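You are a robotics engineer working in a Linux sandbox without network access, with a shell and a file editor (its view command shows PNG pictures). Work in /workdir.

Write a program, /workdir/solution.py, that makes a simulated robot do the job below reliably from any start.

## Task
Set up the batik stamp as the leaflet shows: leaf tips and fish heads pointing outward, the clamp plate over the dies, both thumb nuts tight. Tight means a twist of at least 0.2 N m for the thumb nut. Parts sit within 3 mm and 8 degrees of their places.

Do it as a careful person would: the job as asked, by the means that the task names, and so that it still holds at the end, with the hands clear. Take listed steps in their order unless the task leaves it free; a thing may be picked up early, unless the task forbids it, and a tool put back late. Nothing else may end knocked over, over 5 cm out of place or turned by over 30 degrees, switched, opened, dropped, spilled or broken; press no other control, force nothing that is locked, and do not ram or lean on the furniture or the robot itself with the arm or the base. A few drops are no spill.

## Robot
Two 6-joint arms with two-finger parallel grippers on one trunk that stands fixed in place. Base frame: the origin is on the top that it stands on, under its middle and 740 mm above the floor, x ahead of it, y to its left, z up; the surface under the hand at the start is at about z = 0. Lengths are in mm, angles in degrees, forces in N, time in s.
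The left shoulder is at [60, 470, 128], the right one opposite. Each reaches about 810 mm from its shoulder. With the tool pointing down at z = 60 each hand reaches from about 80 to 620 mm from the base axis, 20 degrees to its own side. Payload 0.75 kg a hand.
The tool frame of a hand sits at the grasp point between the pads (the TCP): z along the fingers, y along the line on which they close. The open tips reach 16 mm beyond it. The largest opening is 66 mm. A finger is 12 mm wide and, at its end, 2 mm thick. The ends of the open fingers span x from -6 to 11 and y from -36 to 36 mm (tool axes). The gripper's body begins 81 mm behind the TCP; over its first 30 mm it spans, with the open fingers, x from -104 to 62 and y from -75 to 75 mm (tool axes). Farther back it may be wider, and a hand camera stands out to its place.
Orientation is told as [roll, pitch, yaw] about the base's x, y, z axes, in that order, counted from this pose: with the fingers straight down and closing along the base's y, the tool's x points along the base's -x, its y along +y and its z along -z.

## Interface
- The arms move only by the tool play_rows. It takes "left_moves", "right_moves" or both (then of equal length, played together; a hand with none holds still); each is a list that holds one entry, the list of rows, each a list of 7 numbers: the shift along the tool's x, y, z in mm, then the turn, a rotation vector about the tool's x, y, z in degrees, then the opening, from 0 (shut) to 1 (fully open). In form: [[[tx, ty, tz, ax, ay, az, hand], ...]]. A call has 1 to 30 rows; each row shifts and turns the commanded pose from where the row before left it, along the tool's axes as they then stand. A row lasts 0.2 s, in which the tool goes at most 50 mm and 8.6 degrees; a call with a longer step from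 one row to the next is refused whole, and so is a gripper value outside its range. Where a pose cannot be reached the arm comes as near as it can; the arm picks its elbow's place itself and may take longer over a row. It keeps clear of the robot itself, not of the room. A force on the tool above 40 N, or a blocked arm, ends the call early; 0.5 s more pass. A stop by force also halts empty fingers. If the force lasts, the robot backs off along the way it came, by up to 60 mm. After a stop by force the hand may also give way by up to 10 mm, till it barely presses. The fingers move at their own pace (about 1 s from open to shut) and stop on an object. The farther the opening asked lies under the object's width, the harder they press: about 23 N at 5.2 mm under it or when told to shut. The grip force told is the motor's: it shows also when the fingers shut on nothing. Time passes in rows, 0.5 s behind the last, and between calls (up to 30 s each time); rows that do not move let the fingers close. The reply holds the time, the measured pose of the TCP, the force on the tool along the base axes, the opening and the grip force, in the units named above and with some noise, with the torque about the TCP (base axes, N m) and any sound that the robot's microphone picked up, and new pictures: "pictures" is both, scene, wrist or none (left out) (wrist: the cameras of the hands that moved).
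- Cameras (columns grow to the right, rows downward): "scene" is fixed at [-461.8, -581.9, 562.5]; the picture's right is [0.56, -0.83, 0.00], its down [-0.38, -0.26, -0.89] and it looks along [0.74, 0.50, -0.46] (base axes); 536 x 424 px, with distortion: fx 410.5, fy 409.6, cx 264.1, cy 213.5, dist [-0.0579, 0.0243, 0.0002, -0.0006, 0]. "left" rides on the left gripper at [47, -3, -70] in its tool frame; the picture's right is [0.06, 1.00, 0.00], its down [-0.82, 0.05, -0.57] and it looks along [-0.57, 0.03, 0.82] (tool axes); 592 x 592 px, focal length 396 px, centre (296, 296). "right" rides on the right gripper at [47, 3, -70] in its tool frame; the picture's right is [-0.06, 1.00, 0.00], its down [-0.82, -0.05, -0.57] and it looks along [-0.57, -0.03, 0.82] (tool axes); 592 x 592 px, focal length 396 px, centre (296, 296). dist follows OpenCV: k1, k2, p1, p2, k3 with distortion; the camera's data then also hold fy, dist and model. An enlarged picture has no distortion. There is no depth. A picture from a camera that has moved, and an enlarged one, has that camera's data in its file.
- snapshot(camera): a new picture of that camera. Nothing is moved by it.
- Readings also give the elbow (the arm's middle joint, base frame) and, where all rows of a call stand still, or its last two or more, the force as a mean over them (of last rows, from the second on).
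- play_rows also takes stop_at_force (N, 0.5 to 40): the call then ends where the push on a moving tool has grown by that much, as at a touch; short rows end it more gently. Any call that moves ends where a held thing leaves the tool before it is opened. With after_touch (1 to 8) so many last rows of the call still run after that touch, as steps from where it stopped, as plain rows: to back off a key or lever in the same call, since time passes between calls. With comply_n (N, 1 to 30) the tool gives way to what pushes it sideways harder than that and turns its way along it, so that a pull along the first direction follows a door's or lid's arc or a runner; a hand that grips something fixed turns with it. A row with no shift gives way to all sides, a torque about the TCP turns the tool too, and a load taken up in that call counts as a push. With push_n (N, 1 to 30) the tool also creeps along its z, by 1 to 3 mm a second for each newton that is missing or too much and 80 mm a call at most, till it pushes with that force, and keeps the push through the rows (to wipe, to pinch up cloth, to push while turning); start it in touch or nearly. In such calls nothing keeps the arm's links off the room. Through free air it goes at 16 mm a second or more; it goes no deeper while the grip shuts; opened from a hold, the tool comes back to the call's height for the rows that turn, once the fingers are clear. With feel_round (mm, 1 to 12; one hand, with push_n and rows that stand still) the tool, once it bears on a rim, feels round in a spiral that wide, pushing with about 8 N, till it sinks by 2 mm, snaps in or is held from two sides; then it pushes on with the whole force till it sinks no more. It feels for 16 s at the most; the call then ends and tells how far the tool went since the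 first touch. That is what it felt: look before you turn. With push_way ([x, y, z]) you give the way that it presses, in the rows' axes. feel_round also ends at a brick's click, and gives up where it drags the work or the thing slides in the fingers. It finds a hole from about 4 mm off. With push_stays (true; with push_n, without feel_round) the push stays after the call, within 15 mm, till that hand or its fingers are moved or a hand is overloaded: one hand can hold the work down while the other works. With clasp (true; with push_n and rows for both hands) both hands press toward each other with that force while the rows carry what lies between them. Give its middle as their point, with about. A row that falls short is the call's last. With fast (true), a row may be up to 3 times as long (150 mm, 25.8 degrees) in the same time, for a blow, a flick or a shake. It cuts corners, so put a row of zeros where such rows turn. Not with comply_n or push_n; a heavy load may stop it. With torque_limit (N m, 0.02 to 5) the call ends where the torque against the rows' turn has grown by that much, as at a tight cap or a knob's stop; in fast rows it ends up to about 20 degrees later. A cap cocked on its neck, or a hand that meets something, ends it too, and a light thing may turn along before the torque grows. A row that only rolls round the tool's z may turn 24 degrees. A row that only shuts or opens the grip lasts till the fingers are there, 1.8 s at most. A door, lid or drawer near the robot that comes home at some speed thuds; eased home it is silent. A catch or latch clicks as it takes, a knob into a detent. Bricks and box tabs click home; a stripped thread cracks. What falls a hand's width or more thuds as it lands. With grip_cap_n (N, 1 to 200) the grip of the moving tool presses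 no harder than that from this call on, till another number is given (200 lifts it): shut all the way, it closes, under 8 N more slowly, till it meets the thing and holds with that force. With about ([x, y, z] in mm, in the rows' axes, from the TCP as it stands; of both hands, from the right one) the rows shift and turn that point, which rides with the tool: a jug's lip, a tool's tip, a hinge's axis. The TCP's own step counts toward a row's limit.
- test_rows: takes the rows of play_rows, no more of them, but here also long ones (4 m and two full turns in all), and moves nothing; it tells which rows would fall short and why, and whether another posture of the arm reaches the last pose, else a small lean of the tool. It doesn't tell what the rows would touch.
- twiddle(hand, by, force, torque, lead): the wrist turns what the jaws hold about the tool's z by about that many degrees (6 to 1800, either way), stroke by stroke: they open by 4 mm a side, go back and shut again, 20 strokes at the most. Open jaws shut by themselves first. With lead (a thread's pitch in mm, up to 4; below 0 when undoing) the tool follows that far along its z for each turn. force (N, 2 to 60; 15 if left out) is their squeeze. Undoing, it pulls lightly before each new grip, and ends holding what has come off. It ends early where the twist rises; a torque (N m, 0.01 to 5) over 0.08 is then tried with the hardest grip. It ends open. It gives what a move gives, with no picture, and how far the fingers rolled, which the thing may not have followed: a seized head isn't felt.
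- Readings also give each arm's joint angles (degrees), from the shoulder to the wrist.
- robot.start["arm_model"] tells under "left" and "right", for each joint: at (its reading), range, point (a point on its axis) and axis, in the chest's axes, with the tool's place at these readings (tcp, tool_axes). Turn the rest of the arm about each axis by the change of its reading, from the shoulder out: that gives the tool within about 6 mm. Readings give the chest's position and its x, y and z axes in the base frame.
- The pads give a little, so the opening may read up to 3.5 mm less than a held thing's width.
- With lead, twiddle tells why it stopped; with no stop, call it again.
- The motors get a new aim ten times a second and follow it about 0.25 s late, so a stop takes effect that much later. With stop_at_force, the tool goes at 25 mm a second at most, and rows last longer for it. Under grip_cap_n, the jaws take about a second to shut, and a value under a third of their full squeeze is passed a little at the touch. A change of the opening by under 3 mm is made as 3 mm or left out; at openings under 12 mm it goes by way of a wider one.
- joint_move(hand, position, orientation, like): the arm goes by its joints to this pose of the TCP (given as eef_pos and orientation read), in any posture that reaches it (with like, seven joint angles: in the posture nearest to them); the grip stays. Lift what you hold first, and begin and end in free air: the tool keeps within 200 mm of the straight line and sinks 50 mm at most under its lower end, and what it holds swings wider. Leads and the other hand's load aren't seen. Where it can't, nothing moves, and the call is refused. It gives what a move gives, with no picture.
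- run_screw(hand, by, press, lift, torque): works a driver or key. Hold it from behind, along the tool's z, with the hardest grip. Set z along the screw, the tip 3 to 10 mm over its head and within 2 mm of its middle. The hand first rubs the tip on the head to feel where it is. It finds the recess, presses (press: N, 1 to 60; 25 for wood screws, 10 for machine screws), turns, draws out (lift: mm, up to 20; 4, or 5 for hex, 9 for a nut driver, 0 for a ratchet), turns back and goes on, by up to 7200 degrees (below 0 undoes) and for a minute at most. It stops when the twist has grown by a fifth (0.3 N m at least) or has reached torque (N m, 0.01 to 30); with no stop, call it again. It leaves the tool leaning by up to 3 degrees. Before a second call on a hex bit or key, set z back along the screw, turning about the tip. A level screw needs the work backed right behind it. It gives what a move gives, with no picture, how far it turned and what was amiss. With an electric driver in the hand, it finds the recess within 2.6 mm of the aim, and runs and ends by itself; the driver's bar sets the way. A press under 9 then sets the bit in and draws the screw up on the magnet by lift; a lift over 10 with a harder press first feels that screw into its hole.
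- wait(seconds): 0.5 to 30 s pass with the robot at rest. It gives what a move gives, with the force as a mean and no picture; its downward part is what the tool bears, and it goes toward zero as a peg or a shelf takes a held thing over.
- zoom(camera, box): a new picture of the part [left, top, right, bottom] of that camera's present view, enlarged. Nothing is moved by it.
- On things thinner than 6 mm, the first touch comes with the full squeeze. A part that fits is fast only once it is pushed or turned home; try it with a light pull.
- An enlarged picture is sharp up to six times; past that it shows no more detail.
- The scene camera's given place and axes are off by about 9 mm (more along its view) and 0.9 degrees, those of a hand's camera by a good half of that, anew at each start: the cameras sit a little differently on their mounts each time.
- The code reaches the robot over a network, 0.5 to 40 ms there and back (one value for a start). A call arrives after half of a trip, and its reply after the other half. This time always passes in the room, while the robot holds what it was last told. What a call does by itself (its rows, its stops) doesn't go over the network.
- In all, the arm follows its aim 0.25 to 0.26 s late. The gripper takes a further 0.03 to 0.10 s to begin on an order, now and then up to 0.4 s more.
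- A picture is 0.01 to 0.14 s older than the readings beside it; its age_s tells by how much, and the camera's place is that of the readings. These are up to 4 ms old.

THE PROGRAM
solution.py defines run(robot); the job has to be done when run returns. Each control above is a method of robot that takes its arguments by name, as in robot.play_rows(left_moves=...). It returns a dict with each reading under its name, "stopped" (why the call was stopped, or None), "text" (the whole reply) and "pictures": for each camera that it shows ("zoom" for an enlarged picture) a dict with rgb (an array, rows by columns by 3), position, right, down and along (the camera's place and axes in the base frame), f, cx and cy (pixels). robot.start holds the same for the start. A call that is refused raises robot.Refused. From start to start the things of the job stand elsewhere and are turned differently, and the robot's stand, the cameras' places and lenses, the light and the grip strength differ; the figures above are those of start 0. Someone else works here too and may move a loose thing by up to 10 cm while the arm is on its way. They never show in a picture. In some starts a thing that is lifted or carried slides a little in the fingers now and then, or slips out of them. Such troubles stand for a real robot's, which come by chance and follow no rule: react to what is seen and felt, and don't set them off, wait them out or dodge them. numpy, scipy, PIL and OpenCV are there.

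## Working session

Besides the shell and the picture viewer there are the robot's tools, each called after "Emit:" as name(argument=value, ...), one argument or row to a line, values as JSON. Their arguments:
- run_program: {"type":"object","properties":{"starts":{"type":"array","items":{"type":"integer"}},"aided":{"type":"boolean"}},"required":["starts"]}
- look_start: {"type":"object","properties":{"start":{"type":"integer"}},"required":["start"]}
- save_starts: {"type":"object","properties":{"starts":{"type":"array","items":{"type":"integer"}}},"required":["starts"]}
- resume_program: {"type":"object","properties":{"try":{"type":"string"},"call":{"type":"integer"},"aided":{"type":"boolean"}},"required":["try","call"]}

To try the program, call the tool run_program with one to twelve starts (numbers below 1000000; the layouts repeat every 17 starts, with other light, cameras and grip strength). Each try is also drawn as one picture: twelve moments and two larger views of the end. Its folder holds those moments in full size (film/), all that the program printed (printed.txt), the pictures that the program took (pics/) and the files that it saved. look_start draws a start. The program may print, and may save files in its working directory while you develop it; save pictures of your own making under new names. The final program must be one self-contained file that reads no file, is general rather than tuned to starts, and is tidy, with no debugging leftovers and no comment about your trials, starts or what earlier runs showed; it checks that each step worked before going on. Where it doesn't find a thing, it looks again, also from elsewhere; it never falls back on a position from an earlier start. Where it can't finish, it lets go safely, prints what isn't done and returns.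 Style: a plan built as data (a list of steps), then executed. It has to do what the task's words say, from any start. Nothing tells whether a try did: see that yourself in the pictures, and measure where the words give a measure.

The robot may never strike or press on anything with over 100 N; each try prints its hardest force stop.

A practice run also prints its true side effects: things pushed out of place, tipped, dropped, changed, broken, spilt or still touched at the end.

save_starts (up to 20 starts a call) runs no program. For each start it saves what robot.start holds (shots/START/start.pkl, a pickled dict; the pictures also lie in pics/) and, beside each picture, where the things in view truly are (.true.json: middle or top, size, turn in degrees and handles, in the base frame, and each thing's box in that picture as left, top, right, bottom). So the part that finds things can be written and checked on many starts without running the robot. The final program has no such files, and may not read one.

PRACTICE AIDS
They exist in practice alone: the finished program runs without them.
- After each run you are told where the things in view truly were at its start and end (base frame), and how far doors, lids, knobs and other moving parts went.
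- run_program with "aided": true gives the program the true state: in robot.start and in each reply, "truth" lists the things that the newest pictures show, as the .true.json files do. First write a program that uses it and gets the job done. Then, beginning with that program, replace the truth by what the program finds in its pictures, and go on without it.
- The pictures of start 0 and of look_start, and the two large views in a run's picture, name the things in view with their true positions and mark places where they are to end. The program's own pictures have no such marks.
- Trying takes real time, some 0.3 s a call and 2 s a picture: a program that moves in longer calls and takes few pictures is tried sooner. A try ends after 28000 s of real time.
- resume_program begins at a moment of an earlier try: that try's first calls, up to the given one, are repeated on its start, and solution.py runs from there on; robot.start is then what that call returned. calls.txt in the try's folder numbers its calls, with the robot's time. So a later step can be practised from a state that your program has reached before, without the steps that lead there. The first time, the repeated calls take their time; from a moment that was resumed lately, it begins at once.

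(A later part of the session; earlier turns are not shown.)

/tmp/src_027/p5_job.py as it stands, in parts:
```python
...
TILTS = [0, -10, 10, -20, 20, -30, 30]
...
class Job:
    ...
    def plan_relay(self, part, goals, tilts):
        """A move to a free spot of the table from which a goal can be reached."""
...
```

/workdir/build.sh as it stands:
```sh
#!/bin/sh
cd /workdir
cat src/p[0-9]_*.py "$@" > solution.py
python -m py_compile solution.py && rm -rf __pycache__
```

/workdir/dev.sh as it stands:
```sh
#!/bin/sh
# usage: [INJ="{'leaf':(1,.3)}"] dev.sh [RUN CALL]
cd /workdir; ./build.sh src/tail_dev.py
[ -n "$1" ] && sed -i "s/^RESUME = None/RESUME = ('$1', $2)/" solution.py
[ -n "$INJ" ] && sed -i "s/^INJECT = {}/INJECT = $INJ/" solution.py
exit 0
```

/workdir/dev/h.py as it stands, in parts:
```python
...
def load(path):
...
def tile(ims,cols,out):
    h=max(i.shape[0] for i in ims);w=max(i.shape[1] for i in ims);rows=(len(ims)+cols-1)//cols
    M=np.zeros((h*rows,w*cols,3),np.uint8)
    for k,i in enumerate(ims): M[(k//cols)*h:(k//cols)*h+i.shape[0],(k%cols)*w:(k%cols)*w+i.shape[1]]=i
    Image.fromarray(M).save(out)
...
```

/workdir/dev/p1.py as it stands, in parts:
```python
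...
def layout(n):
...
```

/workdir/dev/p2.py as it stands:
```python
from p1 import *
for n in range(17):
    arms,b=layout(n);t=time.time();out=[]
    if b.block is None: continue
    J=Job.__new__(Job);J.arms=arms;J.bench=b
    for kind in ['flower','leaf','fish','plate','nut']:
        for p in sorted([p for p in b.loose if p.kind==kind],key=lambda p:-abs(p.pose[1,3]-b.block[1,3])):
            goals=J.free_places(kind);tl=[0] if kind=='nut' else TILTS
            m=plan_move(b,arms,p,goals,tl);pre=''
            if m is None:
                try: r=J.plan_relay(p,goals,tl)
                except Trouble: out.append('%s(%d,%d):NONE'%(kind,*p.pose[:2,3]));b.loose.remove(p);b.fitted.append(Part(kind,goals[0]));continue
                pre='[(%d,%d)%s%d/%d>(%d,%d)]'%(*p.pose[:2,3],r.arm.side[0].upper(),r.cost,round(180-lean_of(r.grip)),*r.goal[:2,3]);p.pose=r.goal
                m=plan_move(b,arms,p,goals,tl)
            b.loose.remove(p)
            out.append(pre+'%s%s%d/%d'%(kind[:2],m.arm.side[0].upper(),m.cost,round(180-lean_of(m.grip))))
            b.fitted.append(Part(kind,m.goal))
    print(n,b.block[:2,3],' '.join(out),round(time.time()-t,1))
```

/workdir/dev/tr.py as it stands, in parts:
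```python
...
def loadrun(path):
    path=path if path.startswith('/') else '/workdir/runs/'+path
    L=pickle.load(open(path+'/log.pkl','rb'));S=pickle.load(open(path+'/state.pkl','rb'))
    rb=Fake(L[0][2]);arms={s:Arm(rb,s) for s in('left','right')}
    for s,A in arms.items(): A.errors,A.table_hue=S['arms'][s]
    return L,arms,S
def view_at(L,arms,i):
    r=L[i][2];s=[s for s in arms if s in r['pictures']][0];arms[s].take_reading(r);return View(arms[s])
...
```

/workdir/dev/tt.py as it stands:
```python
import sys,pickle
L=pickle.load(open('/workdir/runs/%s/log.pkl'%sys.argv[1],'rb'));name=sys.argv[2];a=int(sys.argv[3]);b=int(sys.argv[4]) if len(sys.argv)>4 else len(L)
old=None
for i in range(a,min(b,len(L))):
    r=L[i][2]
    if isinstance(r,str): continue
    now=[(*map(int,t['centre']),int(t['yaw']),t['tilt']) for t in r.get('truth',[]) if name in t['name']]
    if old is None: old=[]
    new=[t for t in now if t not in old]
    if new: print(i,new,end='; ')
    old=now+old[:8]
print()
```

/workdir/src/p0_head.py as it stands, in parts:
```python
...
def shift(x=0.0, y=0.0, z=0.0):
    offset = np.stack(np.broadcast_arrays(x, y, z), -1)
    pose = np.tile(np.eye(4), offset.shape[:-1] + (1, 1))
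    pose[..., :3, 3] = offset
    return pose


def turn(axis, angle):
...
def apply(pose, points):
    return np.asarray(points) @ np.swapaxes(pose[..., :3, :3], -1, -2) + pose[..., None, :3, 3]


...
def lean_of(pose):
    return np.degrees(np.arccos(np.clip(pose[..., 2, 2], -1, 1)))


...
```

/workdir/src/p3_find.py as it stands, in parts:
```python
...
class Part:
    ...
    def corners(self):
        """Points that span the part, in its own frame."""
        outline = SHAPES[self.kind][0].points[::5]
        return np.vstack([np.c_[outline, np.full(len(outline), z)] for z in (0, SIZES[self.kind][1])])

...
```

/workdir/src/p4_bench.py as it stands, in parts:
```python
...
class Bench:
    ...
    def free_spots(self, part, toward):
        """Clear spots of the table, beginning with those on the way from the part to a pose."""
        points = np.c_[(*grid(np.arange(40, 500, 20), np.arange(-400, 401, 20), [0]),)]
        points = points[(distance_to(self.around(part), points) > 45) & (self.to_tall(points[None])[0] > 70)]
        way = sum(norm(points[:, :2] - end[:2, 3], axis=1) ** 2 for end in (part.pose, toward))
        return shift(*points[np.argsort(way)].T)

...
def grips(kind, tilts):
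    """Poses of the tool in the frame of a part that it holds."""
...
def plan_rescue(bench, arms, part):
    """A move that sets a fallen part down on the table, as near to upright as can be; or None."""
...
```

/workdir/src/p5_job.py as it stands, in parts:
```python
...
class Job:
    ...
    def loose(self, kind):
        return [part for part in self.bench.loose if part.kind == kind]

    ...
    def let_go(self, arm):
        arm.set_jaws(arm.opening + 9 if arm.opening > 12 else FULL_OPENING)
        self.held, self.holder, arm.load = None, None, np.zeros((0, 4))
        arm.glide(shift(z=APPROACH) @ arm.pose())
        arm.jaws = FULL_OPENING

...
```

```bash
cd /workdir && sed -i 's/arm.set_jaws(arm.opening + 9 if arm.opening > 12 else FULL_OPENING)/arm.set_jaws(min(arm.opening + 9, FULL_OPENING))/' src/p5_job.py && cd dev && python - <<'E'
s=open('p2.py').read()
s=s.replace("tl=[0] if kind=='nut' else TILTS","tl=grips(kind,[0] if kind=='nut' else TILTS)")
s=s.replace("""                try: r=J.plan_relay(p,goals,tl)
                except Trouble: out""","""                r=plan_relay(b,arms,p,goals,tl)
                if r is None: out""")
open('p2.py','w').write(s)
E
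python p2.py | cut -c1-190; cat > p4.py <<'E'
from p1 import *
rng=np.random.default_rng(1)
for n in (0,1,5,13):
    arms,b=layout(n);out=[];t=time.time()
    for k in range(14):
        spot=b.free_spots(b.loose[0],b.block)[rng.integers(0,150)]
        kind='leaf' if k%3 else 'nut';lean=[99,180][k%2] if kind=='leaf' else 90
        P=Part(kind,turn('y',lean));low=apply(P.pose,P.corners())[:,2].min()
        P.pose=spot@turn('z',rng.uniform(0,360))@shift(z=-low)@P.pose
        m=plan_rescue(b,arms,P)
        out.append('%s%d>%s'%(kind[0],lean,'NONE' if m is None else '%d/c%d'%(lean_of(m.goal),m.cost)))
    print(n,' '.join(out),round(time.time()-t))
E
python p4.py
```

```text
0 [ 275. -100.] flL5/20 leL2/10 leL10/30 leR0/0 fiL7/20 fiL14/20 fiR16/30 plR0/0 nuR19/0 nuR0/0 0.4
1 [225. -50.] flR0/0 leL0/0 leL2/10 leL5/20 fiL6/10 fiL6/10 fiR8/0 plR0/0 nuR0/0 0.5
2 [275.   0.] flL3/10 leL0/0 leL0/0 leL1/0 fiL6/10 fiR6/10 fiL11/10 plR0/0 nuR0/0 0.4
3 [ 175. -100.] flR1/0 leL0/0 leR15/10 leR0/0 fiL12/10 fiL12/10 fiR14/20 plR0/0 nuR1/0 nuR0/0 0.5
4 [ 275. -100.] flR5/20 leL4/10 leL10/30 leR0/0 fiL8/20 fiL13/30 fiR10/10 plR0/0 nuR0/0 nuR0/0 0.5
5 [175.   0.] flL0/0 leL4/0 leL0/0 leL0/0 fiL6/10 fiL6/10 fiL8/0 plR0/0 nuL13/0 nuR0/0 0.6
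6 [275.   0.] flL0/0 leL0/0 leL0/0 leL1/0 fiL6/10 fiL6/10 fiL12/10 plR0/0 nuR1/0 [(405,-113)R0/0>(140,0)]nuL0/0 3.3
7 [ 225. -100.] flL5/20 leL0/0 leR2/10 leR0/0 fiL9/10 fiR10/0 fiR6/10 plR0/0 nuR0/0 nuR0/0 0.6
8 [ 175. -100.] flL3/10 leL0/0 leL7/30 leR2/10 fiL7/10 fiR6/10 fiR7/20 plR0/0 nuR1/0 nuR0/0 0.5
9 [ 275. -100.] flR0/0 leL2/10 leL10/30 leR7/20 fiL8/20 fiL13/30 plR0/0 nuR0/0 nuR0/0 0.5
10 [ 275. -100.] flL5/20 leL4/10 leL10/30 leR0/0 fiL7/20 fiR6/10 plR0/0 [(171,-394)R5/20>(280,-320)]nuR0/0 nuR0/0 2.4
11 [225. -50.] flR0/0 leL0/0 leL2/10 leL4/20 fiL6/0 fiL6/10 fiR8/0 plR0/0 [(59,-349)R15/30>(180,-260)]nuR0/0 nuR1/0 2.5
12 [ 275. -100.] flL5/20 leL2/10 leR0/0 leR0/0 fiL7/20 fiL17/10 fiR11/10 plR0/0 nuR21/0 nuR0/0 0.5
13 [175.   0.] flL0/0 leL0/0 leL0/0 leL0/0 fiL7/10 fiL7/0 fiR6/0 plR0/0 nuR2/0 [(16,-238)R0/0>(320,0)]nuL0/0 3.8
14 [275. -50.] flL2/10 leL0/0 leL5/20 leR7/10 fiL6/10 fiL9/0 fiR6/0 plR0/0 nuR0/0 nuR7/0 0.5
15 [225. -50.] flL3/10 leL0/0 leL2/10 leR0/0 fiL6/0 fiL6/10 fiR6/10 plR0/0 nuR0/0 nuR1/0 0.5
16 [ 275. -100.] flL6/20 leL2/10 leL14/30 leR0/0 fiL8/20 fiL13/30 fiR6/10 plR0/0 nuR0/0 nuR0/0 0.5
0 n90>18/c8 l180>108/c7 l99>26/c29 n90>29/c14 l99>26/c8 l180>108/c15 n90>18/c20 l180>108/c10 l99>26/c9 n90>29/c8 l99>26/c15 l180>108/c9 n90>18/c8 l180>108/c8 7
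1 n90>NONE l180>119/c48 l99>39/c40 n90>18/c8 l99>26/c8 l180>119/c15 n90>42/c15 l180>119/c10 l99>50/c15 n90>18/c12 l99>26/c28 l180>132/c30 n90>18/c21 l180>108/c35 16
5 n90>42/c11 l180>108/c8 l99>26/c8 n90>18/c12 l99>26/c29 l180>108/c11 n90>29/c10 l180>108/c7 l99>50/c28 n90>29/c7 l99>26/c31 l180>108/c8 n90>18/c9 l180>108/c8 8
13 n90>29/c7 l180>108/c7 l99>26/c8 n90>18/c30 l99>26/c20 l180>108/c8 n90>18/c21 l180>108/c8 l99>26/c8 n90>NONE l99>26/c8 l180>108/c8 n90>18/c14 l180>108/c7 4
```

```bash
cd /workdir && INJ="{'flower':(1,.3),'leaf':(1,.25),'fish':(1,.25),'plate':(1,.25),'nut':(1,.25),'stroke':(1,.15)}" ./dev.sh && grep -n "^INJECT" solution.py
```

```text
1530:INJECT = {'flower':(1,.3),'leaf':(1,.25),'fish':(1,.25),'plate':(1,.25),'nut':(1,.25),'stroke':(1,.15)}
```

Emit:
run_program(
  starts=[37,38,39,40,41,42],
  aided=true,
)

```text
start 37: the program ran to its end; ended at 531 s after 247 calls; force stops 2, the hardest at 42 N; side effects: none; picture: runs/033_start37/film.png
truly, at the start (base frame, mm): flower die middle [122.0, 93.0, 14.0], turned 111.0 degrees; leaf die middle [361.0, -25.0, 14.0], turned -21.0 degrees; fish die middle [319.0, 105.0, 14.0], turned -77.0 degrees; leaf die middle [12.0, 127.0, 14.0], turned 46.0 degrees; fish die middle [342.0, 269.0, 14.0], turned -35.0 degrees; leaf die middle [367.0, 174.0, 14.0], turned -80.0 degrees; fish die middle [92.0, 322.0, 14.0], turned -116.0 degrees; clamp plate middle [277.0, -416.0, 15.0], turned -70.0 degrees; thumb nut middle [373.0, -130.0, 7.0], turned 102.0 degrees; star die middle [200.0, 236.0, 14.0], turned -80.0 degrees; plate rest middle [277.0, -416.0, 6.0], turned -70.0 degrees; star die middle [202.0, 94.0, 14.0], turned -50.0 degrees
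truly, at the end (base frame, mm): flower die middle [175.0, -100.0, 80.0], turned -180.0 degrees; leaf die middle [361.0, -25.0, 14.0], turned -21.0 degrees; fish die middle [319.0, 105.0, 14.0], turned -77.0 degrees; leaf die middle [149.0, -55.0, 80.0], turned 30.0 degrees; fish die middle [342.0, 269.0, 14.0], turned -35.0 degrees; leaf die middle [79.0, 41.0, 14.0], turned -27.0 degrees; fish die middle [92.0, 322.0, 14.0], turned -116.0 degrees; clamp plate middle [277.0, -416.0, 15.0], turned -70.0 degrees; thumb nut middle [293.0, -151.0, 7.0], turned 84.0 degrees; thumb nut middle [373.0, -130.0, 7.0], turned 102.0 degrees; plate rest middle [277.0, -416.0, 6.0], turned -70.0 degrees; star die middle [200.0, 236.0, 14.0], turned -80.0 degrees; stamp block middle [175.0, -100.0, 45.0], turned -90.0 degrees; star die middle [202.0, 94.0, 14.0], turned -50.0 degrees
Trouble with the step 'fit the flower die': the flower is not in the fingers.
Trouble with the step 'fit the leaf dies': the leaf is not in the fingers.
Trouble with the step 'fit the leaf dies': the fingers did not get down beside the leaf.
Trouble with the step 'fit the leaf dies': the right arm was stopped: stopped in row 10 (right hand): the force on the tool passed its limit at 40 N (the readings are from after the stop); the commanded pose is now the measured one.
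Trouble with the step 'fit the leaf dies': the fingers did not get down beside the leaf.
Trouble with the step 'fit the leaf dies': the right arm was stopped: stopped in row 4 (right hand): the force on the tool passed its limit at 42 N (the readings are from after the stop); the commanded pose is now the measured one.
Trouble with the step 'fit the leaf dies': the fingers did not get down beside the leaf.
Not done: fit the leaf dies; fit the fish dies; fit the clamp plate; fit and tighten the thumb nuts.
calls 248 cpu 39

start 38: the program ran to its end; ended at 1826 s after 776 calls; force stops 0; side effects: none; picture: runs/033_start38/film.png
truly, at the start (base frame, mm): flower die middle [399.0, 55.0, 14.0], turned -43.0 degrees; leaf die middle [364.0, 170.0, 14.0], turned 39.0 degrees; fish die middle [452.0, -42.0, 14.0], turned -37.0 degrees; fish die middle [531.0, 237.0, 14.0], turned 149.0 degrees; leaf die middle [203.0, 353.0, 14.0], turned -35.0 degrees; fish die middle [96.0, 240.0, 14.0], turned -179.0 degrees; clamp plate middle [377.0, -396.0, 15.0], turned -80.0 degrees; thumb nut middle [228.0, -278.0, 7.0], turned -55.0 degrees; stamp block middle [275.0, -100.0, 45.0], turned -90.0 degrees; star die middle [300.0, 236.0, 14.0], turned -80.0 degrees; star die middle [302.0, 94.0, 14.0], turned -50.0 degrees; leaflet middle [625.0, -115.0, 133.0], turned -95.0 degrees; plate rest middle [377.0, -396.0, 6.0], turned -80.0 degrees
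truly, at the end (base frame, mm): flower die middle [275.0, -100.0, 80.0], turned 0.0 degrees; leaf die middle [249.0, -145.0, 79.0], turned 150.0 degrees; fish die middle [301.0, -145.0, 80.0], turned -150.0 degrees; leaf die middle [327.0, -100.0, 80.0], turned -90.0 degrees; fish die middle [223.0, -101.0, 80.0], turned 90.0 degrees; leaf die middle [249.0, -55.0, 80.0], turned 30.0 degrees; fish die middle [301.0, -55.0, 80.0], turned -30.0 degrees; clamp plate middle [274.0, -100.0, 73.0], turned -90.0 degrees; thumb nut middle [274.0, -1.0, 82.0], turned -80.0 degrees; thumb nut middle [276.0, -200.0, 82.0], turned -84.0 degrees; plate rest middle [377.0, -396.0, 6.0], turned -80.0 degrees; star die middle [300.0, 236.0, 14.0], turned -80.0 degrees; stamp block middle [275.0, -100.0, 45.0], turned -90.0 degrees; star die middle [302.0, 94.0, 14.0], turned -50.0 degrees
Trouble with the step 'fit the flower die': the flower is not in the fingers.
Trouble with the step 'fit the leaf dies': the leaf is not in the fingers.
Trouble with the step 'fit the clamp plate': the right arm was stopped: stopped in row 6 (right hand): the held thing left the tool; the commanded pose is now the measured one.
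Trouble with the step 'fit the clamp plate': the plate is not in the fingers.
Trouble with the step 'fit and tighten the thumb nuts': injected stroke trouble.
Trouble with the step 'fit and tighten the thumb nuts': the nut is not in the fingers.
Trouble with the step 'fit and tighten the thumb nuts': the nut does not get tight.
Trouble with the step 'fit and tighten the thumb nuts': the nut does not get tight.
Trouble with the step 'fit and tighten the thumb nuts': the nut does not get tight.
Trouble with the step 'fit and tighten the thumb nuts': the nut does not get tight.
Not done: fit and tighten the thumb nuts.
calls 777 cpu 48

start 39: the program ran to its end; ended at 1008 s after 473 calls; force stops 0; side effects: none; picture: runs/033_start39/film.png
truly, at the start (base frame, mm): flower die middle [344.0, 89.0, 14.0], turned -100.0 degrees; leaf die middle [206.0, 399.0, 14.0], turned -86.0 degrees; fish die middle [328.0, 313.0, 14.0], turned 83.0 degrees; leaf die middle [55.0, 158.0, 14.0], turned -98.0 degrees; fish die middle [104.0, 240.0, 14.0], turned -79.0 degrees; leaf die middle [440.0, 335.0, 14.0], turned -99.0 degrees; fish die middle [346.0, 168.0, 14.0], turned 103.0 degrees; clamp plate middle [284.0, -276.0, 15.0], turned -89.0 degrees; thumb nut middle [36.0, -92.0, 7.0], turned 93.0 degrees; thumb nut middle [320.0, -22.0, 7.0], turned 89.0 degrees; star die middle [200.0, 336.0, 14.0], turned -80.0 degrees; plate rest middle [284.0, -276.0, 6.0], turned -89.0 degrees; star die middle [202.0, 194.0, 14.0], turned -50.0 degrees
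truly, at the end (base frame, mm): flower die middle [175.0, 0.0, 79.0], turned -90.0 degrees; leaf die middle [149.0, -45.0, 79.0], turned 150.0 degrees; fish die middle [123.0, 1.0, 79.0], turned 89.0 degrees; leaf die middle [149.0, 45.0, 79.0], turned 30.0 degrees; fish die middle [201.0, 45.0, 79.0], turned -30.0 degrees; leaf die middle [227.0, 0.0, 79.0], turned -90.0 degrees; fish die middle [201.0, -45.0, 79.0], turned -150.0 degrees; clamp plate middle [175.0, 0.0, 72.0], turned -90.0 degrees; thumb nut middle [176.0, 100.0, 82.0], turned 68.0 degrees; thumb nut middle [174.0, -100.0, 82.0], turned 62.0 degrees; star die middle [200.0, 336.0, 14.0], turned -80.0 degrees; plate rest middle [284.0, -276.0, 6.0], turned -89.0 degrees; star die middle [202.0, 194.0, 14.0], turned -50.0 degrees
Trouble with the step 'fit the flower die': the flower is not in the fingers.
Trouble with the step 'fit the leaf dies': the leaf is not in the fingers.
Trouble with the step 'fit the fish dies': the fish is not in the fingers.
Trouble with the step 'fit the clamp plate': the plate is not in the fingers.
Trouble with the step 'fit and tighten the thumb nuts': the nut is not in the fingers.
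Trouble with the step 'fit and tighten the thumb nuts': injected stroke trouble.
The stamp is set up.
calls 474 cpu 38

start 40: the program ran to its end; ended at 968 s after 477 calls; force stops 0; side effects: none; picture: runs/033_start40/film.png
truly, at the start (base frame, mm): flower die middle [152.0, 177.0, 14.0], turned 53.0 degrees; leaf die middle [214.0, 317.0, 14.0], turned -168.0 degrees; fish die middle [430.0, 60.0, 14.0], turned 6.0 degrees; leaf die middle [218.0, 200.0, 14.0], turned -87.0 degrees; fish die middle [413.0, 390.0, 14.0], turned 6.0 degrees; leaf die middle [443.0, 249.0, 14.0], turned 53.0 degrees; fish die middle [40.0, 194.0, 14.0], turned 37.0 degrees; clamp plate middle [321.0, -324.0, 15.0], turned -93.0 degrees; thumb nut middle [184.0, -346.0, 7.0], turned 178.0 degrees; star die middle [300.0, 336.0, 14.0], turned -80.0 degrees; star die middle [302.0, 194.0, 14.0], turned -50.0 degrees; plate rest middle [321.0, -324.0, 6.0], turned -93.0 degrees; stamp block middle [275.0, 0.0, 45.0], turned -90.0 degrees
truly, at the end (base frame, mm): flower die middle [275.0, 0.0, 79.0], turned 90.0 degrees; leaf die middle [250.0, 45.0, 79.0], turned 29.0 degrees; fish die middle [301.0, -45.0, 79.0], turned -151.0 degrees; leaf die middle [249.0, -45.0, 79.0], turned 149.0 degrees; fish die middle [223.0, 1.0, 79.0], turned 90.0 degrees; leaf die middle [327.0, 0.0, 79.0], turned -91.0 degrees; fish die middle [302.0, 45.0, 79.0], turned -30.0 degrees; clamp plate middle [275.0, 0.0, 72.0], turned -91.0 degrees; thumb nut middle [274.0, -100.0, 82.0], turned 151.0 degrees; thumb nut middle [276.0, 100.0, 82.0], turned -117.0 degrees; plate rest middle [321.0, -324.0, 6.0], turned -93.0 degrees; star die middle [302.0, 194.0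, 14.0], turned -50.0 degrees
Trouble with the step 'fit the flower die': the flower is not in the fingers.
Trouble with the step 'fit the fish dies': the fish is not in the fingers.
Trouble with the step 'fit and tighten the thumb nuts': the nut is not in the fingers.
Trouble with the step 'fit and tighten the thumb nuts': injected stroke trouble.
The stamp is set up.
calls 478 cpu 35

start 41: the program ran to its end; ended at 1379 s after 645 calls; force stops 0; side effects: none; picture: runs/033_start41/film.png
truly, at the start (base frame, mm): flower die middle [360.0, 105.0, 14.0], turned 109.0 degrees; leaf die middle [340.0, 255.0, 14.0], turned -31.0 degrees; fish die middle [59.0, -160.0, 14.0], turned -149.0 degrees; leaf die middle [55.0, 120.0, 14.0], turned -162.0 degrees; fish die middle [124.0, 290.0, 14.0], turned -62.0 degrees; leaf die middle [359.0, -5.0, 14.0], turned 45.0 degrees; fish die middle [135.0, 91.0, 14.0], turned -16.0 degrees; clamp plate middle [299.0, -427.0, 15.0], turned -108.0 degrees; thumb nut middle [374.0, -149.0, 7.0], turned 96.0 degrees; thumb nut middle [378.0, -258.0, 7.0], turned 26.0 degrees; stamp block middle [225.0, -100.0, 45.0], turned -90.0 degrees; star die middle [252.0, 94.0, 14.0], turned -50.0 degrees; star die middle [250.0, 236.0, 14.0], turned -80.0 degrees; leaflet middle [578.0, 28.0, 133.0], turned -79.0 degrees; plate rest middle [299.0, -427.0, 6.0], turned -108.0 degrees
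truly, at the end (base frame, mm): flower die middle [224.0, -100.0, 80.0], turned 90.0 degrees; leaf die middle [198.0, -55.0, 80.0], turned 30.0 degrees; fish die middle [250.0, -144.0, 80.0], turned -150.0 degrees; leaf die middle [198.0, -145.0, 79.0], turned 150.0 degrees; fish die middle [250.0, -55.0, 80.0], turned -30.0 degrees; leaf die middle [276.0, -100.0, 80.0], turned -91.0 degrees; fish die middle [172.0, -100.0, 80.0], turned 90.0 degrees; clamp plate middle [224.0, -100.0, 73.0], turned 90.0 degrees; thumb nut middle [325.0, -69.0, 7.0], turned 96.0 degrees; thumb nut middle [224.0, -200.0, 82.0], turned 3.0 degrees; plate rest middle [299.0, -427.0, 6.0], turned -109.0 degrees; star die middle [250.0, 236.0, 14.0], turned -80.0 degrees; stamp block middle [224.0, -100.0, 45.0], turned -90.0 degrees; star die middle [252.0, 94.0, 14.0], turned -50.0 degrees
Trouble with the step 'fit the flower die': the flower is not in the fingers.
Trouble with the step 'fit the leaf dies': the leaf is not in the fingers.
Trouble with the step 'fit the leaf dies': the leaf does not sit in its place.
Trouble with the step 'fit the fish dies': the fish is not in the fingers.
Trouble with the step 'fit the clamp plate': the plate is not in the fingers.
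Trouble with the step 'fit and tighten the thumb nuts': injected stroke trouble.
Trouble with the step 'fit and tighten the thumb nuts': the nut is not in the fingers.
Trouble with the step 'fit and tighten the thumb nuts': the fingers did not get down beside the nut.
Trouble with the step 'fit and tighten the thumb nuts': the fingers did not get down beside the nut.
Trouble with the step 'fit and tighten the thumb nuts': the fingers did not get down beside the nut.
Trouble with the step 'fit and tighten the thumb nuts': the right arm was stopped: stopped in row 3 (right hand): the arm was blocked (hand on something outside); the commanded pose is now the measured one.
Not done: fit and tighten the thumb nuts.
calls 646 cpu 68

start 42: the program ran to its end; ended at 643 s after 281 calls; force stops 0; side effects: none; picture: runs/033_start42/film.png
truly, at the start (base frame, mm): flower die middle [289.0, 173.0, 14.0], turned -71.0 degrees; leaf die middle [155.0, 172.0, 14.0], turned -71.0 degrees; fish die middle [323.0, -174.0, 14.0], turned -100.0 degrees; leaf die middle [306.0, 63.0, 14.0], turned -62.0 degrees; fish die middle [368.0, -69.0, 14.0], turned 95.0 degrees; leaf die middle [386.0, 307.0, 14.0], turned -110.0 degrees; fish die middle [32.0, 294.0, 14.0], turned -157.0 degrees; clamp plate middle [243.0, -399.0, 15.0], turned -93.0 degrees; thumb nut middle [91.0, -293.0, 7.0], turned 12.0 degrees; thumb nut middle [373.0, -286.0, 7.0], turned -73.0 degrees; stamp block middle [175.0, -100.0, 45.0], turned -90.0 degrees; star die middle [202.0, 94.0, 14.0], turned -50.0 degrees; leaflet middle [528.0, -12.0, 133.0], turned -97.0 degrees; star die middle [200.0, 236.0, 14.0], turned -80.0 degrees; plate rest middle [243.0, -399.0, 6.0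], turned -93.0 degrees
truly, at the end (base frame, mm): flower die middle [175.0, -101.0, 80.0], turned -90.0 degrees; leaf die middle [149.0, -145.0, 80.0], turned 150.0 degrees; fish die middle [323.0, -174.0, 14.0], turned -100.0 degrees; leaf die middle [227.0, -101.0, 80.0], turned -90.0 degrees; fish die middle [368.0, -69.0, 14.0], turned 95.0 degrees; leaf die middle [149.0, -55.0, 80.0], turned 30.0 degrees; fish die middle [178.0, -66.0, 86.0], turned -94.0 degrees; clamp plate middle [243.0, -399.0, 15.0], turned -93.0 degrees; thumb nut middle [91.0, -293.0, 7.0], turned 12.0 degrees; thumb nut middle [373.0, -286.0, 7.0], turned -73.0 degrees; plate rest middle [243.0, -399.0, 6.0], turned -93.0 degrees; star die middle [200.0, 236.0, 14.0], turned -80.0 degrees; stamp block middle [175.0, -100.0, 45.0], turned -90.0 degrees; star die middle [202.0, 94.0, 14.0], turned -50.0 degrees
Trouble with the step 'fit the flower die': the flower is not in the fingers.
Trouble with the step 'fit the leaf dies': the leaf is not in the fingers.
Trouble with the step 'fit the fish dies': the fish is not in the fingers.
Trouble with the step 'fit the fish dies': a fallen fish is out of reach.
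Trouble with the step 'fit the fish dies': a fallen fish is out of reach.
Trouble with the step 'fit the fish dies': a fallen fish is out of reach.
Trouble with the step 'fit the fish dies': a fallen fish is out of reach.
Trouble with the step 'fit the fish dies': a fallen fish is out of reach.
Not done: fit the fish dies; fit the clamp plate; fit and tighten the thumb nuts.
calls 282 cpu 59
```

```bash
cd /workdir; for r in 37 41 42; do echo == $r; grep "TROUBLE\|fallen\|STOP\|sweep" runs/033_start$r/notes.txt | grep -v "torque grew" | sed 's/  */ /g' | cut -c1-150 | head -30; done; echo == 38;  grep "TROUBLE\|twists\|stroke" runs/033_start38/notes.txt | tail -62 | head -24| sed 's/  */ /g' | cut -c1-130
```

```text
== 37
68 TROUBLE inject flower 0 6 [125.88 90.86 20.39]
70 TROUBLE the flower is not in the fingers
72 sweep flower look_around [125.09 93.69 13.4 ]
105 TROUBLE moved leaf [372.78 174.19 -0.7 ]
105 sweep leaf look_around [372.74 174.2 12.8 ]
124 TROUBLE inject leaf 0 4 [154.11 -53.93 135.26]
128 TROUBLE the leaf is not in the fingers
130 sweep leaf look_around [154.11 -53.93 66. ]
137 fallen leaf [434.62 -72.75 118.06] 127.14 [0. 0. 0.] [0. 0. 0.]
137 sweep leaf look_around [ 178.01 -100.08 66. ]
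144 fallen leaf [79.82 26.01 38.92] 98.13 [0. 0. 0.] [0. 0. 0.]
144 sweep leaf survey [230 280]
203 TROUBLE the fingers did not get down beside the leaf
215 STOP play_rows stopped in row 10 (right hand): the force on the tool passed its limit at 40 N (the readings are from after the stop); the commande
215 TROUBLE the right arm was stopped: stopped in row 10 (right hand): the force on the tool passed its limit at 40 N (the readings are from after the
228 TROUBLE the fingers did not get down beside the leaf
233 STOP play_rows stopped in row 4 (right hand): the force on the tool passed its limit at 42 N (the readings are from after the stop); the commanded
233 TROUBLE the right arm was stopped: stopped in row 4 (right hand): the force on the tool passed its limit at 42 N (the readings are from after the 
246 TROUBLE the fingers did not get down beside the leaf
== 41
69 TROUBLE inject flower 1 6 [355.99 101.3 23.72]
71 TROUBLE the flower is not in the fingers
73 sweep flower look_around [354.67 101.44 13.4 ]
109 TROUBLE inject leaf 15 30 [336.43 254.48 63.68]
113 TROUBLE the leaf is not in the fingers
115 sweep leaf look_around [336.43 254.48 23.68]
121 fallen leaf [334.49 103.66 1.3 ] 121.55 [495.16 0. 0. ] [533.07 0. 0. ]
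121 sweep leaf look_around [ 218.79 -102. 66. ]
128 fallen leaf [349.84 154.64 -6.57] 109.40 [ 0. 1383.48 0. ] [ 0. 1386.81 0. ]
128 sweep leaf survey [230 280]
154 fallen leaf [334.82 123.67 17.54] 108.37 [ 0. 747.25 745.39 58. 745.65 0. 0. 0. 0. 1085.95 0. 0. ] [ 0. 861.35 851.91 71.05 852.42 0. 0. 0. 0. 129
161 fallen leaf [335.17 126.35 13.16] 101.37 [ 894.07 697.48 1107.26] [1082.63 846.87 1191.51]
161 TROUBLE rescue leaf [335.17 126.35 13.16] 101.37 [340. 120. 9.79] 29.37
177 sweep leaf look_around [346.83 121.32 21.69]
218 TROUBLE the leaf does not sit in its place
218 sweep leaf look_around [ 270.79 -102.3 66. ]
225 fallen leaf [ 276.2 -104.56 84.57] 26.78 [654.68 520.4 371.72] [707.16 656.42 415.44]
232 fallen leaf [ 276.84 -104.36 83.73] 29.24 [655.05 545.6 268.62] [704.87 628.19 437.41]
232 TROUBLE rescue leaf [ 276.84 -104.36 83.73] 29.24 [360. -80. 0.] 0.00
247 sweep leaf look_around [358.28 -80.49 13.75]
356 TROUBLE inject fish 3 11 [ 239.9 -146.85 112.54]
365 TROUBLE the fish is not in the fingers
367 sweep fish look_around [ 242.13 -145.33 66. ]
374 fallen fish [ 267.72 -139.74 83.5 ] 22.74 [570.77 618.27 359.11] [646.37 711.08 433.4 ]
381 fallen fish [ 267.64 -139.3 85.6 ] 22.22 [448.37 577.14 213.77] [528.1 651. 377.82]
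381 TROUBLE rescue fish [ 267.64 -139.3 85.6 ] 22.22 [360. -80. 0.] 0.00
395 sweep fish look_around [359.39 -79.45 14.05]
463 TROUBLE inject plate 1 5 [ 218.33 -190.27 150.45]
469 TROUBLE the plate is not in the fingers
471 sweep plate look_around [ 218.33 -190.27 66. ]
== 42
74 TROUBLE inject flower 7 11 [180.89 -96.35 102.37]
78 TROUBLE the flower is not in the fingers
80 sweep flower look_around [180.28 -97.52 66. ]
90 TROUBLE moved leaf [386.09 314.87 -0.25]
100 TROUBLE inject leaf 1 6 [388.12 314.46 23.62]
102 TROUBLE the leaf is not in the fingers
104 sweep leaf look_around [385.29 314.39 13.28]
204 TROUBLE inject fish 0 4 [205.92 -47.6 138.33]
208 TROUBLE the fish is not in the fingers
210 sweep fish look_around [205.92 -47.6 66. ]
217 fallen fish [188.6 -64.62 65.1 ] 100.02 [573.72 797.1 559.69] [837.49 797.1 623.51]
224 fallen fish [190.83 -64.3 78.33] 92.52 [698.56 784.22 536.46] [843.25 784.39 592.97]
224 TROUBLE rescue fish [190.83 -64.3 78.33] 92.52 None None
224 TROUBLE a fallen fish is out of reach
224 sweep fish look_around [205.92 -47.6 66. ]
231 fallen fish [189.1 -66.07 67.85] 98.23 [631.19 751.83 571.72] [792.3 751.83 585.64]
238 fallen fish [190.22 -65.39 78.66] 94.52 [714.48 758.44 545.7 ] [827.45 758.44 563.39]
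238 TROUBLE rescue fish [190.22 -65.39 78.66] 94.52 None None
238 TROUBLE a fallen fish is out of reach
238 sweep fish look_around [205.92 -47.6 66. ]
245 fallen fish [189.61 -65.61 67.1 ] 96.57 [626.79 780.3 549.86] [829.37 780.3 618.13]
252 fallen fish [190.49 -64.17 77.72] 94.12 [656.56 806.09 560.17] [838.95 806.09 598.89]
252 TROUBLE rescue fish [190.49 -64.17 77.72] 94.12 None None
252 TROUBLE a fallen fish is out of reach
252 sweep fish look_around [205.92 -47.6 66. ]
259 fallen fish [189.52 -65.5 68.08] 97.27 [610.42 793.74 551.1 ] [827.59 793.74 611.29]
266 fallen fish [190.91 -63.4 75.07] 93.00 [666.17 795.87 567.94] [864.74 795.87 616.42]
266 TROUBLE rescue fish [190.91 -63.4 75.07] 93.00 None None
266 TROUBLE a fallen fish is out of reach
266 sweep fish look_around [205.92 -47.6 66. ]
== 38
364 stroke 149.02 0.17 [ 272.34 -198.03 94.81] 24.30
368 stroke 149.28 0.18 [ 271.95 -197.43 95.22] 24.30
371 TROUBLE injected stroke trouble
387 stroke 149.34 0.16 [ 272.72 -200.21 95.58] 25.00
391 stroke 149.26 0.15 [ 272.07 -198.03 94.62] 25.00
395 stroke -79.15 -0.17 [ 273.64 -199.94 94.45] 24.60
404 twists [0. 0.32 0.28 0.38 0.34 0.12 0.17 0.15 0.2 0.29] 0.10
417 TROUBLE inject nut 2 16 [ 47.07 -218.52 60.62]
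420 TROUBLE the nut is not in the fingers
450 stroke 149.42 0.08 [272.02 0.87 102.74] 24.30
456 stroke 149.48 0.14 [272.18 0.62 95.99] 24.30
460 stroke 149.51 0.14 [271.4 1.79 95.76] 24.30
464 stroke 149.73 0.08 [272.18 0.39 95.54] 24.30
468 stroke 149.62 0.13 [271.78 0.7 95.36] 24.30
472 stroke 149.53 0.09 [271.78 1. 95.16] 24.30
480 stroke 149.87 0.12 [272.27 -0.2 95.74] 24.30
484 stroke 149.35 0.08 [271.98 0.2 96.66] 24.30
488 stroke 149.60 0.13 [271.78 -0.01 97.44] 24.30
492 stroke 149.40 0.13 [272.09 0.5 98.47] 24.30
496 stroke 149.70 0.09 [271.81 1.18 99.05] 24.00
500 stroke 149.65 0.07 [271.41 1.48 99.55] 24.00
514 TROUBLE the nut does not get tight
530 TROUBLE rescue nut [272. 1.99 77.88] 3.80 [220. 80. 0.] 0.00
574 stroke 149.79 0.11 [273.03 1.83 99.69] 24.30
```

```bash
cd /workdir/dev && python - <<'E'
import pickle,numpy as np
L=pickle.load(open('/workdir/runs/033_start38/log.pkl','rb'))
def show(a,b):
    for i in range(a,b):
        n,k,r=L[i];s='left' if 'left_moves' in k else 'right'
        print(i,len(k[s+'_moves'][0]),np.round(np.sum(k[s+'_moves'][0],0)[5],1),r[s+'_joint angles'][6],r[s+'_ft_torque'],r[s+'_opening'],r[s+'_gripper_force'],r[s+'_eef_pos'][2],[(t['centre'],t['yaw']) for t in r.get('truth',[]) if 'nut' in t['name'] and t['centre'][2]>50][-2:],r.get('sound',''),(r['stopped'] or '')[:30])
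show(394,406);print();show(468,490)
E
grep "twists" /workdir/runs/033_*/notes.txt | sed 's/  */ /g'; python - <<'E'
import pickle,glob,numpy as np
for p in sorted(glob.glob('/workdir/runs/027_*')+glob.glob('/workdir/runs/033_*')):
    L=pickle.load(open(p+'/log.pkl','rb'))
    print(p[-11:],[ (lambda v: round(float(np.median(v)),1) if v else None)([r[s+'_gripper_force'] for n,k,r in L if not isinstance(r,str) and r[s+'_gripper_force']>10]) for s in('left','right')],end='; ')
E
```

```text
394 1 0.0 -149.5 [-0.08, 0.05, -0.1] 25.0 32.8 93.6 [([275.0, -200.0, 82.0], -9.0)]  
395 26 300.0 -79.1 [-0.01, 0.08, -0.17] 24.6 32.5 93.6 [([275.0, -200.0, 82.0], -82.0)]  stopped in row 7 (right hand):
396 1 2.0 -78.8 [0.17, -0.3, 0.42] 24.6 33.1 93.6 [([275.0, -200.0, 82.0], -82.0)]  
397 1 2.0 -76.3 [0.2, -0.09, 0.37] 24.6 32.9 93.6 [([275.0, -200.0, 82.0], -84.0)]  
398 1 2.0 -75.0 [0.0, -0.03, 0.47] 24.6 33.2 93.6 [([275.0, -200.0, 82.0], -85.0)]  
399 1 2.0 -72.7 [0.03, -0.09, 0.44] 24.6 33.0 93.6 [([275.0, -200.0, 82.0], -85.0)]  
400 1 2.0 -70.5 [0.02, -0.21, 0.22] 24.6 33.1 93.6 [([275.0, -200.0, 82.0], -85.0)]  
401 1 2.0 -68.3 [0.11, 0.01, 0.26] 24.3 33.1 93.6 [([275.0, -200.0, 82.0], -85.0)]  
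402 1 2.0 -66.7 [0.02, -0.12, 0.25] 24.3 33.1 93.6 [([275.0, -200.0, 82.0], -85.0)]  
403 1 2.0 -64.2 [0.11, 0.03, 0.3] 24.0 33.1 93.6 [([275.0, -200.0, 82.0], -85.0)]  
404 1 2.0 -62.6 [0.09, -0.13, 0.38] 24.0 32.7 93.4 [([275.0, -200.0, 82.0], -85.0)]  
405 1 -0.0 -62.1 [-0.06, 0.05, 0.06] 33.0 0.1 93.4 [([274.0, -200.0, 82.0], -86.0)]  

468 26 300.0 149.5 [-0.03, -0.05, 0.13] 24.3 33.0 93.2 [([275.0, 0.0, 83.0], 173.0), ([274.0, -200.0, 82.0], -85.0)]  
469 1 -0.0 149.8 [-0.11, -0.03, 0.1] 41.3 0.0 92.9 [([275.0, 0.0, 82.0], 172.0), ([274.0, -200.0, 82.0], -85.0)]  
470 14 -300.0 -149.1 [0.02, -0.01, -0.11] 41.3 0.0 92.4 [([275.0, 0.0, 82.0], 172.0), ([274.0, -200.0, 82.0], -85.0)]  
471 1 0.0 -149.4 [-0.12, 0.02, -0.09] 24.3 32.7 92.4 [([275.0, 0.0, 82.0], 172.0), ([274.0, -200.0, 82.0], -85.0)]  
472 26 300.0 149.5 [-0.07, 0.0, 0.09] 24.3 32.2 93.0 [([275.0, 0.0, 83.0], -127.0), ([275.0, -200.0, 82.0], -85.0)]  
473 1 -0.0 149.8 [-0.05, -0.04, 0.13] 41.3 0.0 92.9 [([275.0, 0.0, 82.0], -127.0), ([275.0, -200.0, 82.0], -85.0)]  
474 14 -300.0 -149.0 [-0.08, 0.04, -0.12] 41.3 0.0 92.2 [([275.0, 0.0, 82.0], -127.0), ([275.0, -200.0, 82.0], -85.0)]  
475 1 0.0 -149.3 [0.09, -0.05, -0.1] 41.3 0.0 92.2 [([275.0, 0.0, 82.0], -127.0), ([275.0, -200.0, 82.0], -85.0)]  
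476 1 0.0 -149.3 [0.11, -0.09, -0.13] 41.3 0.2 92.2 [([275.0, 0.0, 82.0], -127.0), ([275.0, -200.0, 82.0], -85.0)]  
477 1 0.0 -149.3 [0.12, -0.08, -0.09] 41.3 0.0 92.3 [([275.0, 0.0, 82.0], -127.0), ([275.0, -200.0, 82.0], -85.0)]  
478 1 0.0 -149.6 [0.01, -0.04, -0.09] 41.3 0.1 92.7 [([275.0, 0.0, 82.0], -127.0), ([275.0, -200.0, 82.0], -85.0)]  
479 1 0.0 -149.9 [-0.11, 0.1, 0.0] 24.3 32.8 93.1 [([275.0, -1.0, 82.0], -128.0), ([274.0, -200.0, 82.0], -85.0)]  
480 26 300.0 149.8 [-0.07, 0.03, 0.12] 24.3 32.9 93.6 [([275.0, 0.0, 83.0], -68.0), ([274.0, -200.0, 82.0], -85.0)]  
481 1 0.0 150.0 [0.08, -0.09, 0.03] 41.3 0.1 93.7 [([275.0, 0.0, 82.0], -68.0), ([274.0, -200.0, 82.0], -85.0)]  
482 14 -300.0 -149.1 [0.02, -0.06, -0.11] 41.3 0.0 93.7 [([275.0, 0.0, 82.0], -68.0), ([274.0, -200.0, 82.0], -85.0)]  
483 1 0.0 -149.7 [0.1, -0.06, -0.12] 24.3 33.3 93.8 [([275.0, -1.0, 82.0], -69.0), ([274.0, -200.0, 82.0], -85.0)]  
484 26 300.0 149.3 [0.06, -0.07, 0.08] 24.3 33.1 94.5 [([275.0, 0.0, 83.0], -8.0), ([274.0, -200.0, 82.0], -85.0)]  
485 1 0.0 149.8 [-0.01, -0.06, 0.14] 41.3 0.0 94.6 [([275.0, -1.0, 82.0], -8.0), ([274.0, -200.0, 82.0], -85.0)]  
486 14 -300.0 -149.1 [-0.08, -0.03, -0.12] 41.3 0.1 95.0 [([275.0, -1.0, 82.0], -8.0), ([274.0, -200.0, 82.0], -85.0)]  
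487 1 0.0 -149.5 [-0.15, 0.01, -0.11] 24.3 33.6 94.9 [([275.0, -1.0, 82.0], -8.0), ([274.0, -200.0, 82.0], -85.0)]  
488 26 300.0 149.6 [0.05, -0.05, 0.13] 24.3 32.8 95.3 [([275.0, -1.0, 83.0], 53.0), ([274.0, -200.0, 82.0], -85.0)]  
489 1 0.0 149.9 [-0.09, -0.01, 0.14] 41.3 0.1 95.4 [([275.0, -1.0, 82.0], 53.0), ([274.0, -200.0, 82.0], -85.0)]  
/workdir/runs/033_start38/notes.txt:404 twists [0. 0.32 0.28 0.38 0.34 0.12 0.17 0.15 0.2 0.29] 0.10
/workdir/runs/033_start39/notes.txt:407 twists [0. 0.15 0.36 0.36 0.27 0.17 0.14 0.12 0.21 0.25] 0.08
/workdir/runs/033_start39/notes.txt:469 twists [0. 0.27 0.34 0.33 0.36 0.41] 0.09
/workdir/runs/033_start40/notes.txt:364 twists [0. 0.23 0.36 0.35 0.36 0.4 ] 0.09
/workdir/runs/033_start40/notes.txt:473 twists [0. 0.26 0.28 0.32 0.31 0.33 0.3 0.32 0.33 0.3 ] 0.08
/workdir/runs/033_start41/notes.txt:576 twists [0. 0.23 0.24 0.31 0.35 0.35 0.36 0.32 0.29 0.33] 0.09
027_start22 [33.0, 33.1]; 027_start23 [33.0, 33.0]; 027_start27 [33.0, 32.9]; 027_start28 [33.0, 33.0]; 027_start30 [33.0, 33.0]; 027_start34 [31.0, None]; 027_start35 [32.9, 33.0]; 027_start36 [33.0, 33.0]; 033_start37 [28.8, 29.0]; 033_start38 [33.0, 32.9]; 033_start39 [33.0, 33.0]; 033_start40 [33.0, 33.1]; 033_start41 [33.0, 33.0]; 033_start42 [27.1, 26.8]; 
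```

```bash
cd /workdir/dev && python tt.py 033_start38 nut 416 460 | cut -c1-1500; python - <<'E'
import pickle,glob,numpy as np,os
for p in sorted(glob.glob('/workdir/runs/0[01]*')+glob.glob('/workdir/runs/02[0-6]*')):
    try: L=pickle.load(open(p+'/log.pkl','rb'))
    except Exception: continue
    v=[r[s+'_gripper_force'] for n,k,r in L if not isinstance(r,str) for s in('left','right') if r.get(s+'_gripper_force',0)>10]
    if v: print(os.path.basename(p),round(float(np.median(v)),1),end='; ')
E
python - <<'E'
from tr import *
L,arms,S=loadrun('033_start38')
idx=[i for i in list(range(408,450))+list(range(514,531)) if L[i][2].get('pictures')];print(idx)
ims=[cv2.resize(np.uint8(view_at(L,arms,i).rgb)[100:440,126:466],(300,300)) for i in idx]
tile(ims,5,'/tmp/a.png')
E
```

```text
416 [(49, -219, 48, -7, 0), (274, -200, 82, -86, 0)]; 418 [(46, -166, 7, 40, 180)]; 435 [(46, -166, 47, 40, 180)]; 436 [(46, -165, 47, 40, 180)]; 437 [(275, -1, 128, 30, 180)]; 439 [(276, 0, 107, 30, 179)]; 440 [(276, 1, 104, 30, 179)]; 441 [(274, -1, 101, 30, 179)]; 442 [(275, 2, 103, 31, 179)]; 443 [(275, 0, 103, 30, 179)]; 444 [(275, 0, 102, 30, 179)]; 446 [(274, -1, 93, 30, 180)]; 447 [(275, 0, 93, 30, 180)]; 448 [(275, 0, 92, 30, 180)]; 450 [(275, 0, 91, -68, 179)]; 451 [(276, 0, 82, -68, 180)]; 456 [(275, 0, 83, -7, 178), (274, -200, 82, -85, 0)]; 457 [(275, 0, 82, -7, 180)]; 459 [(275, -1, 82, -9, 180)]; 
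[409, 417, 420, 424, 426, 428, 430, 436, 438, 445, 449, 519, 521, 523, 526, 528, 530]Traceback (most recent call last):
  File "<stdin>", line 5, in <module>
ValueError: too many values to unpack (expected 3)
```

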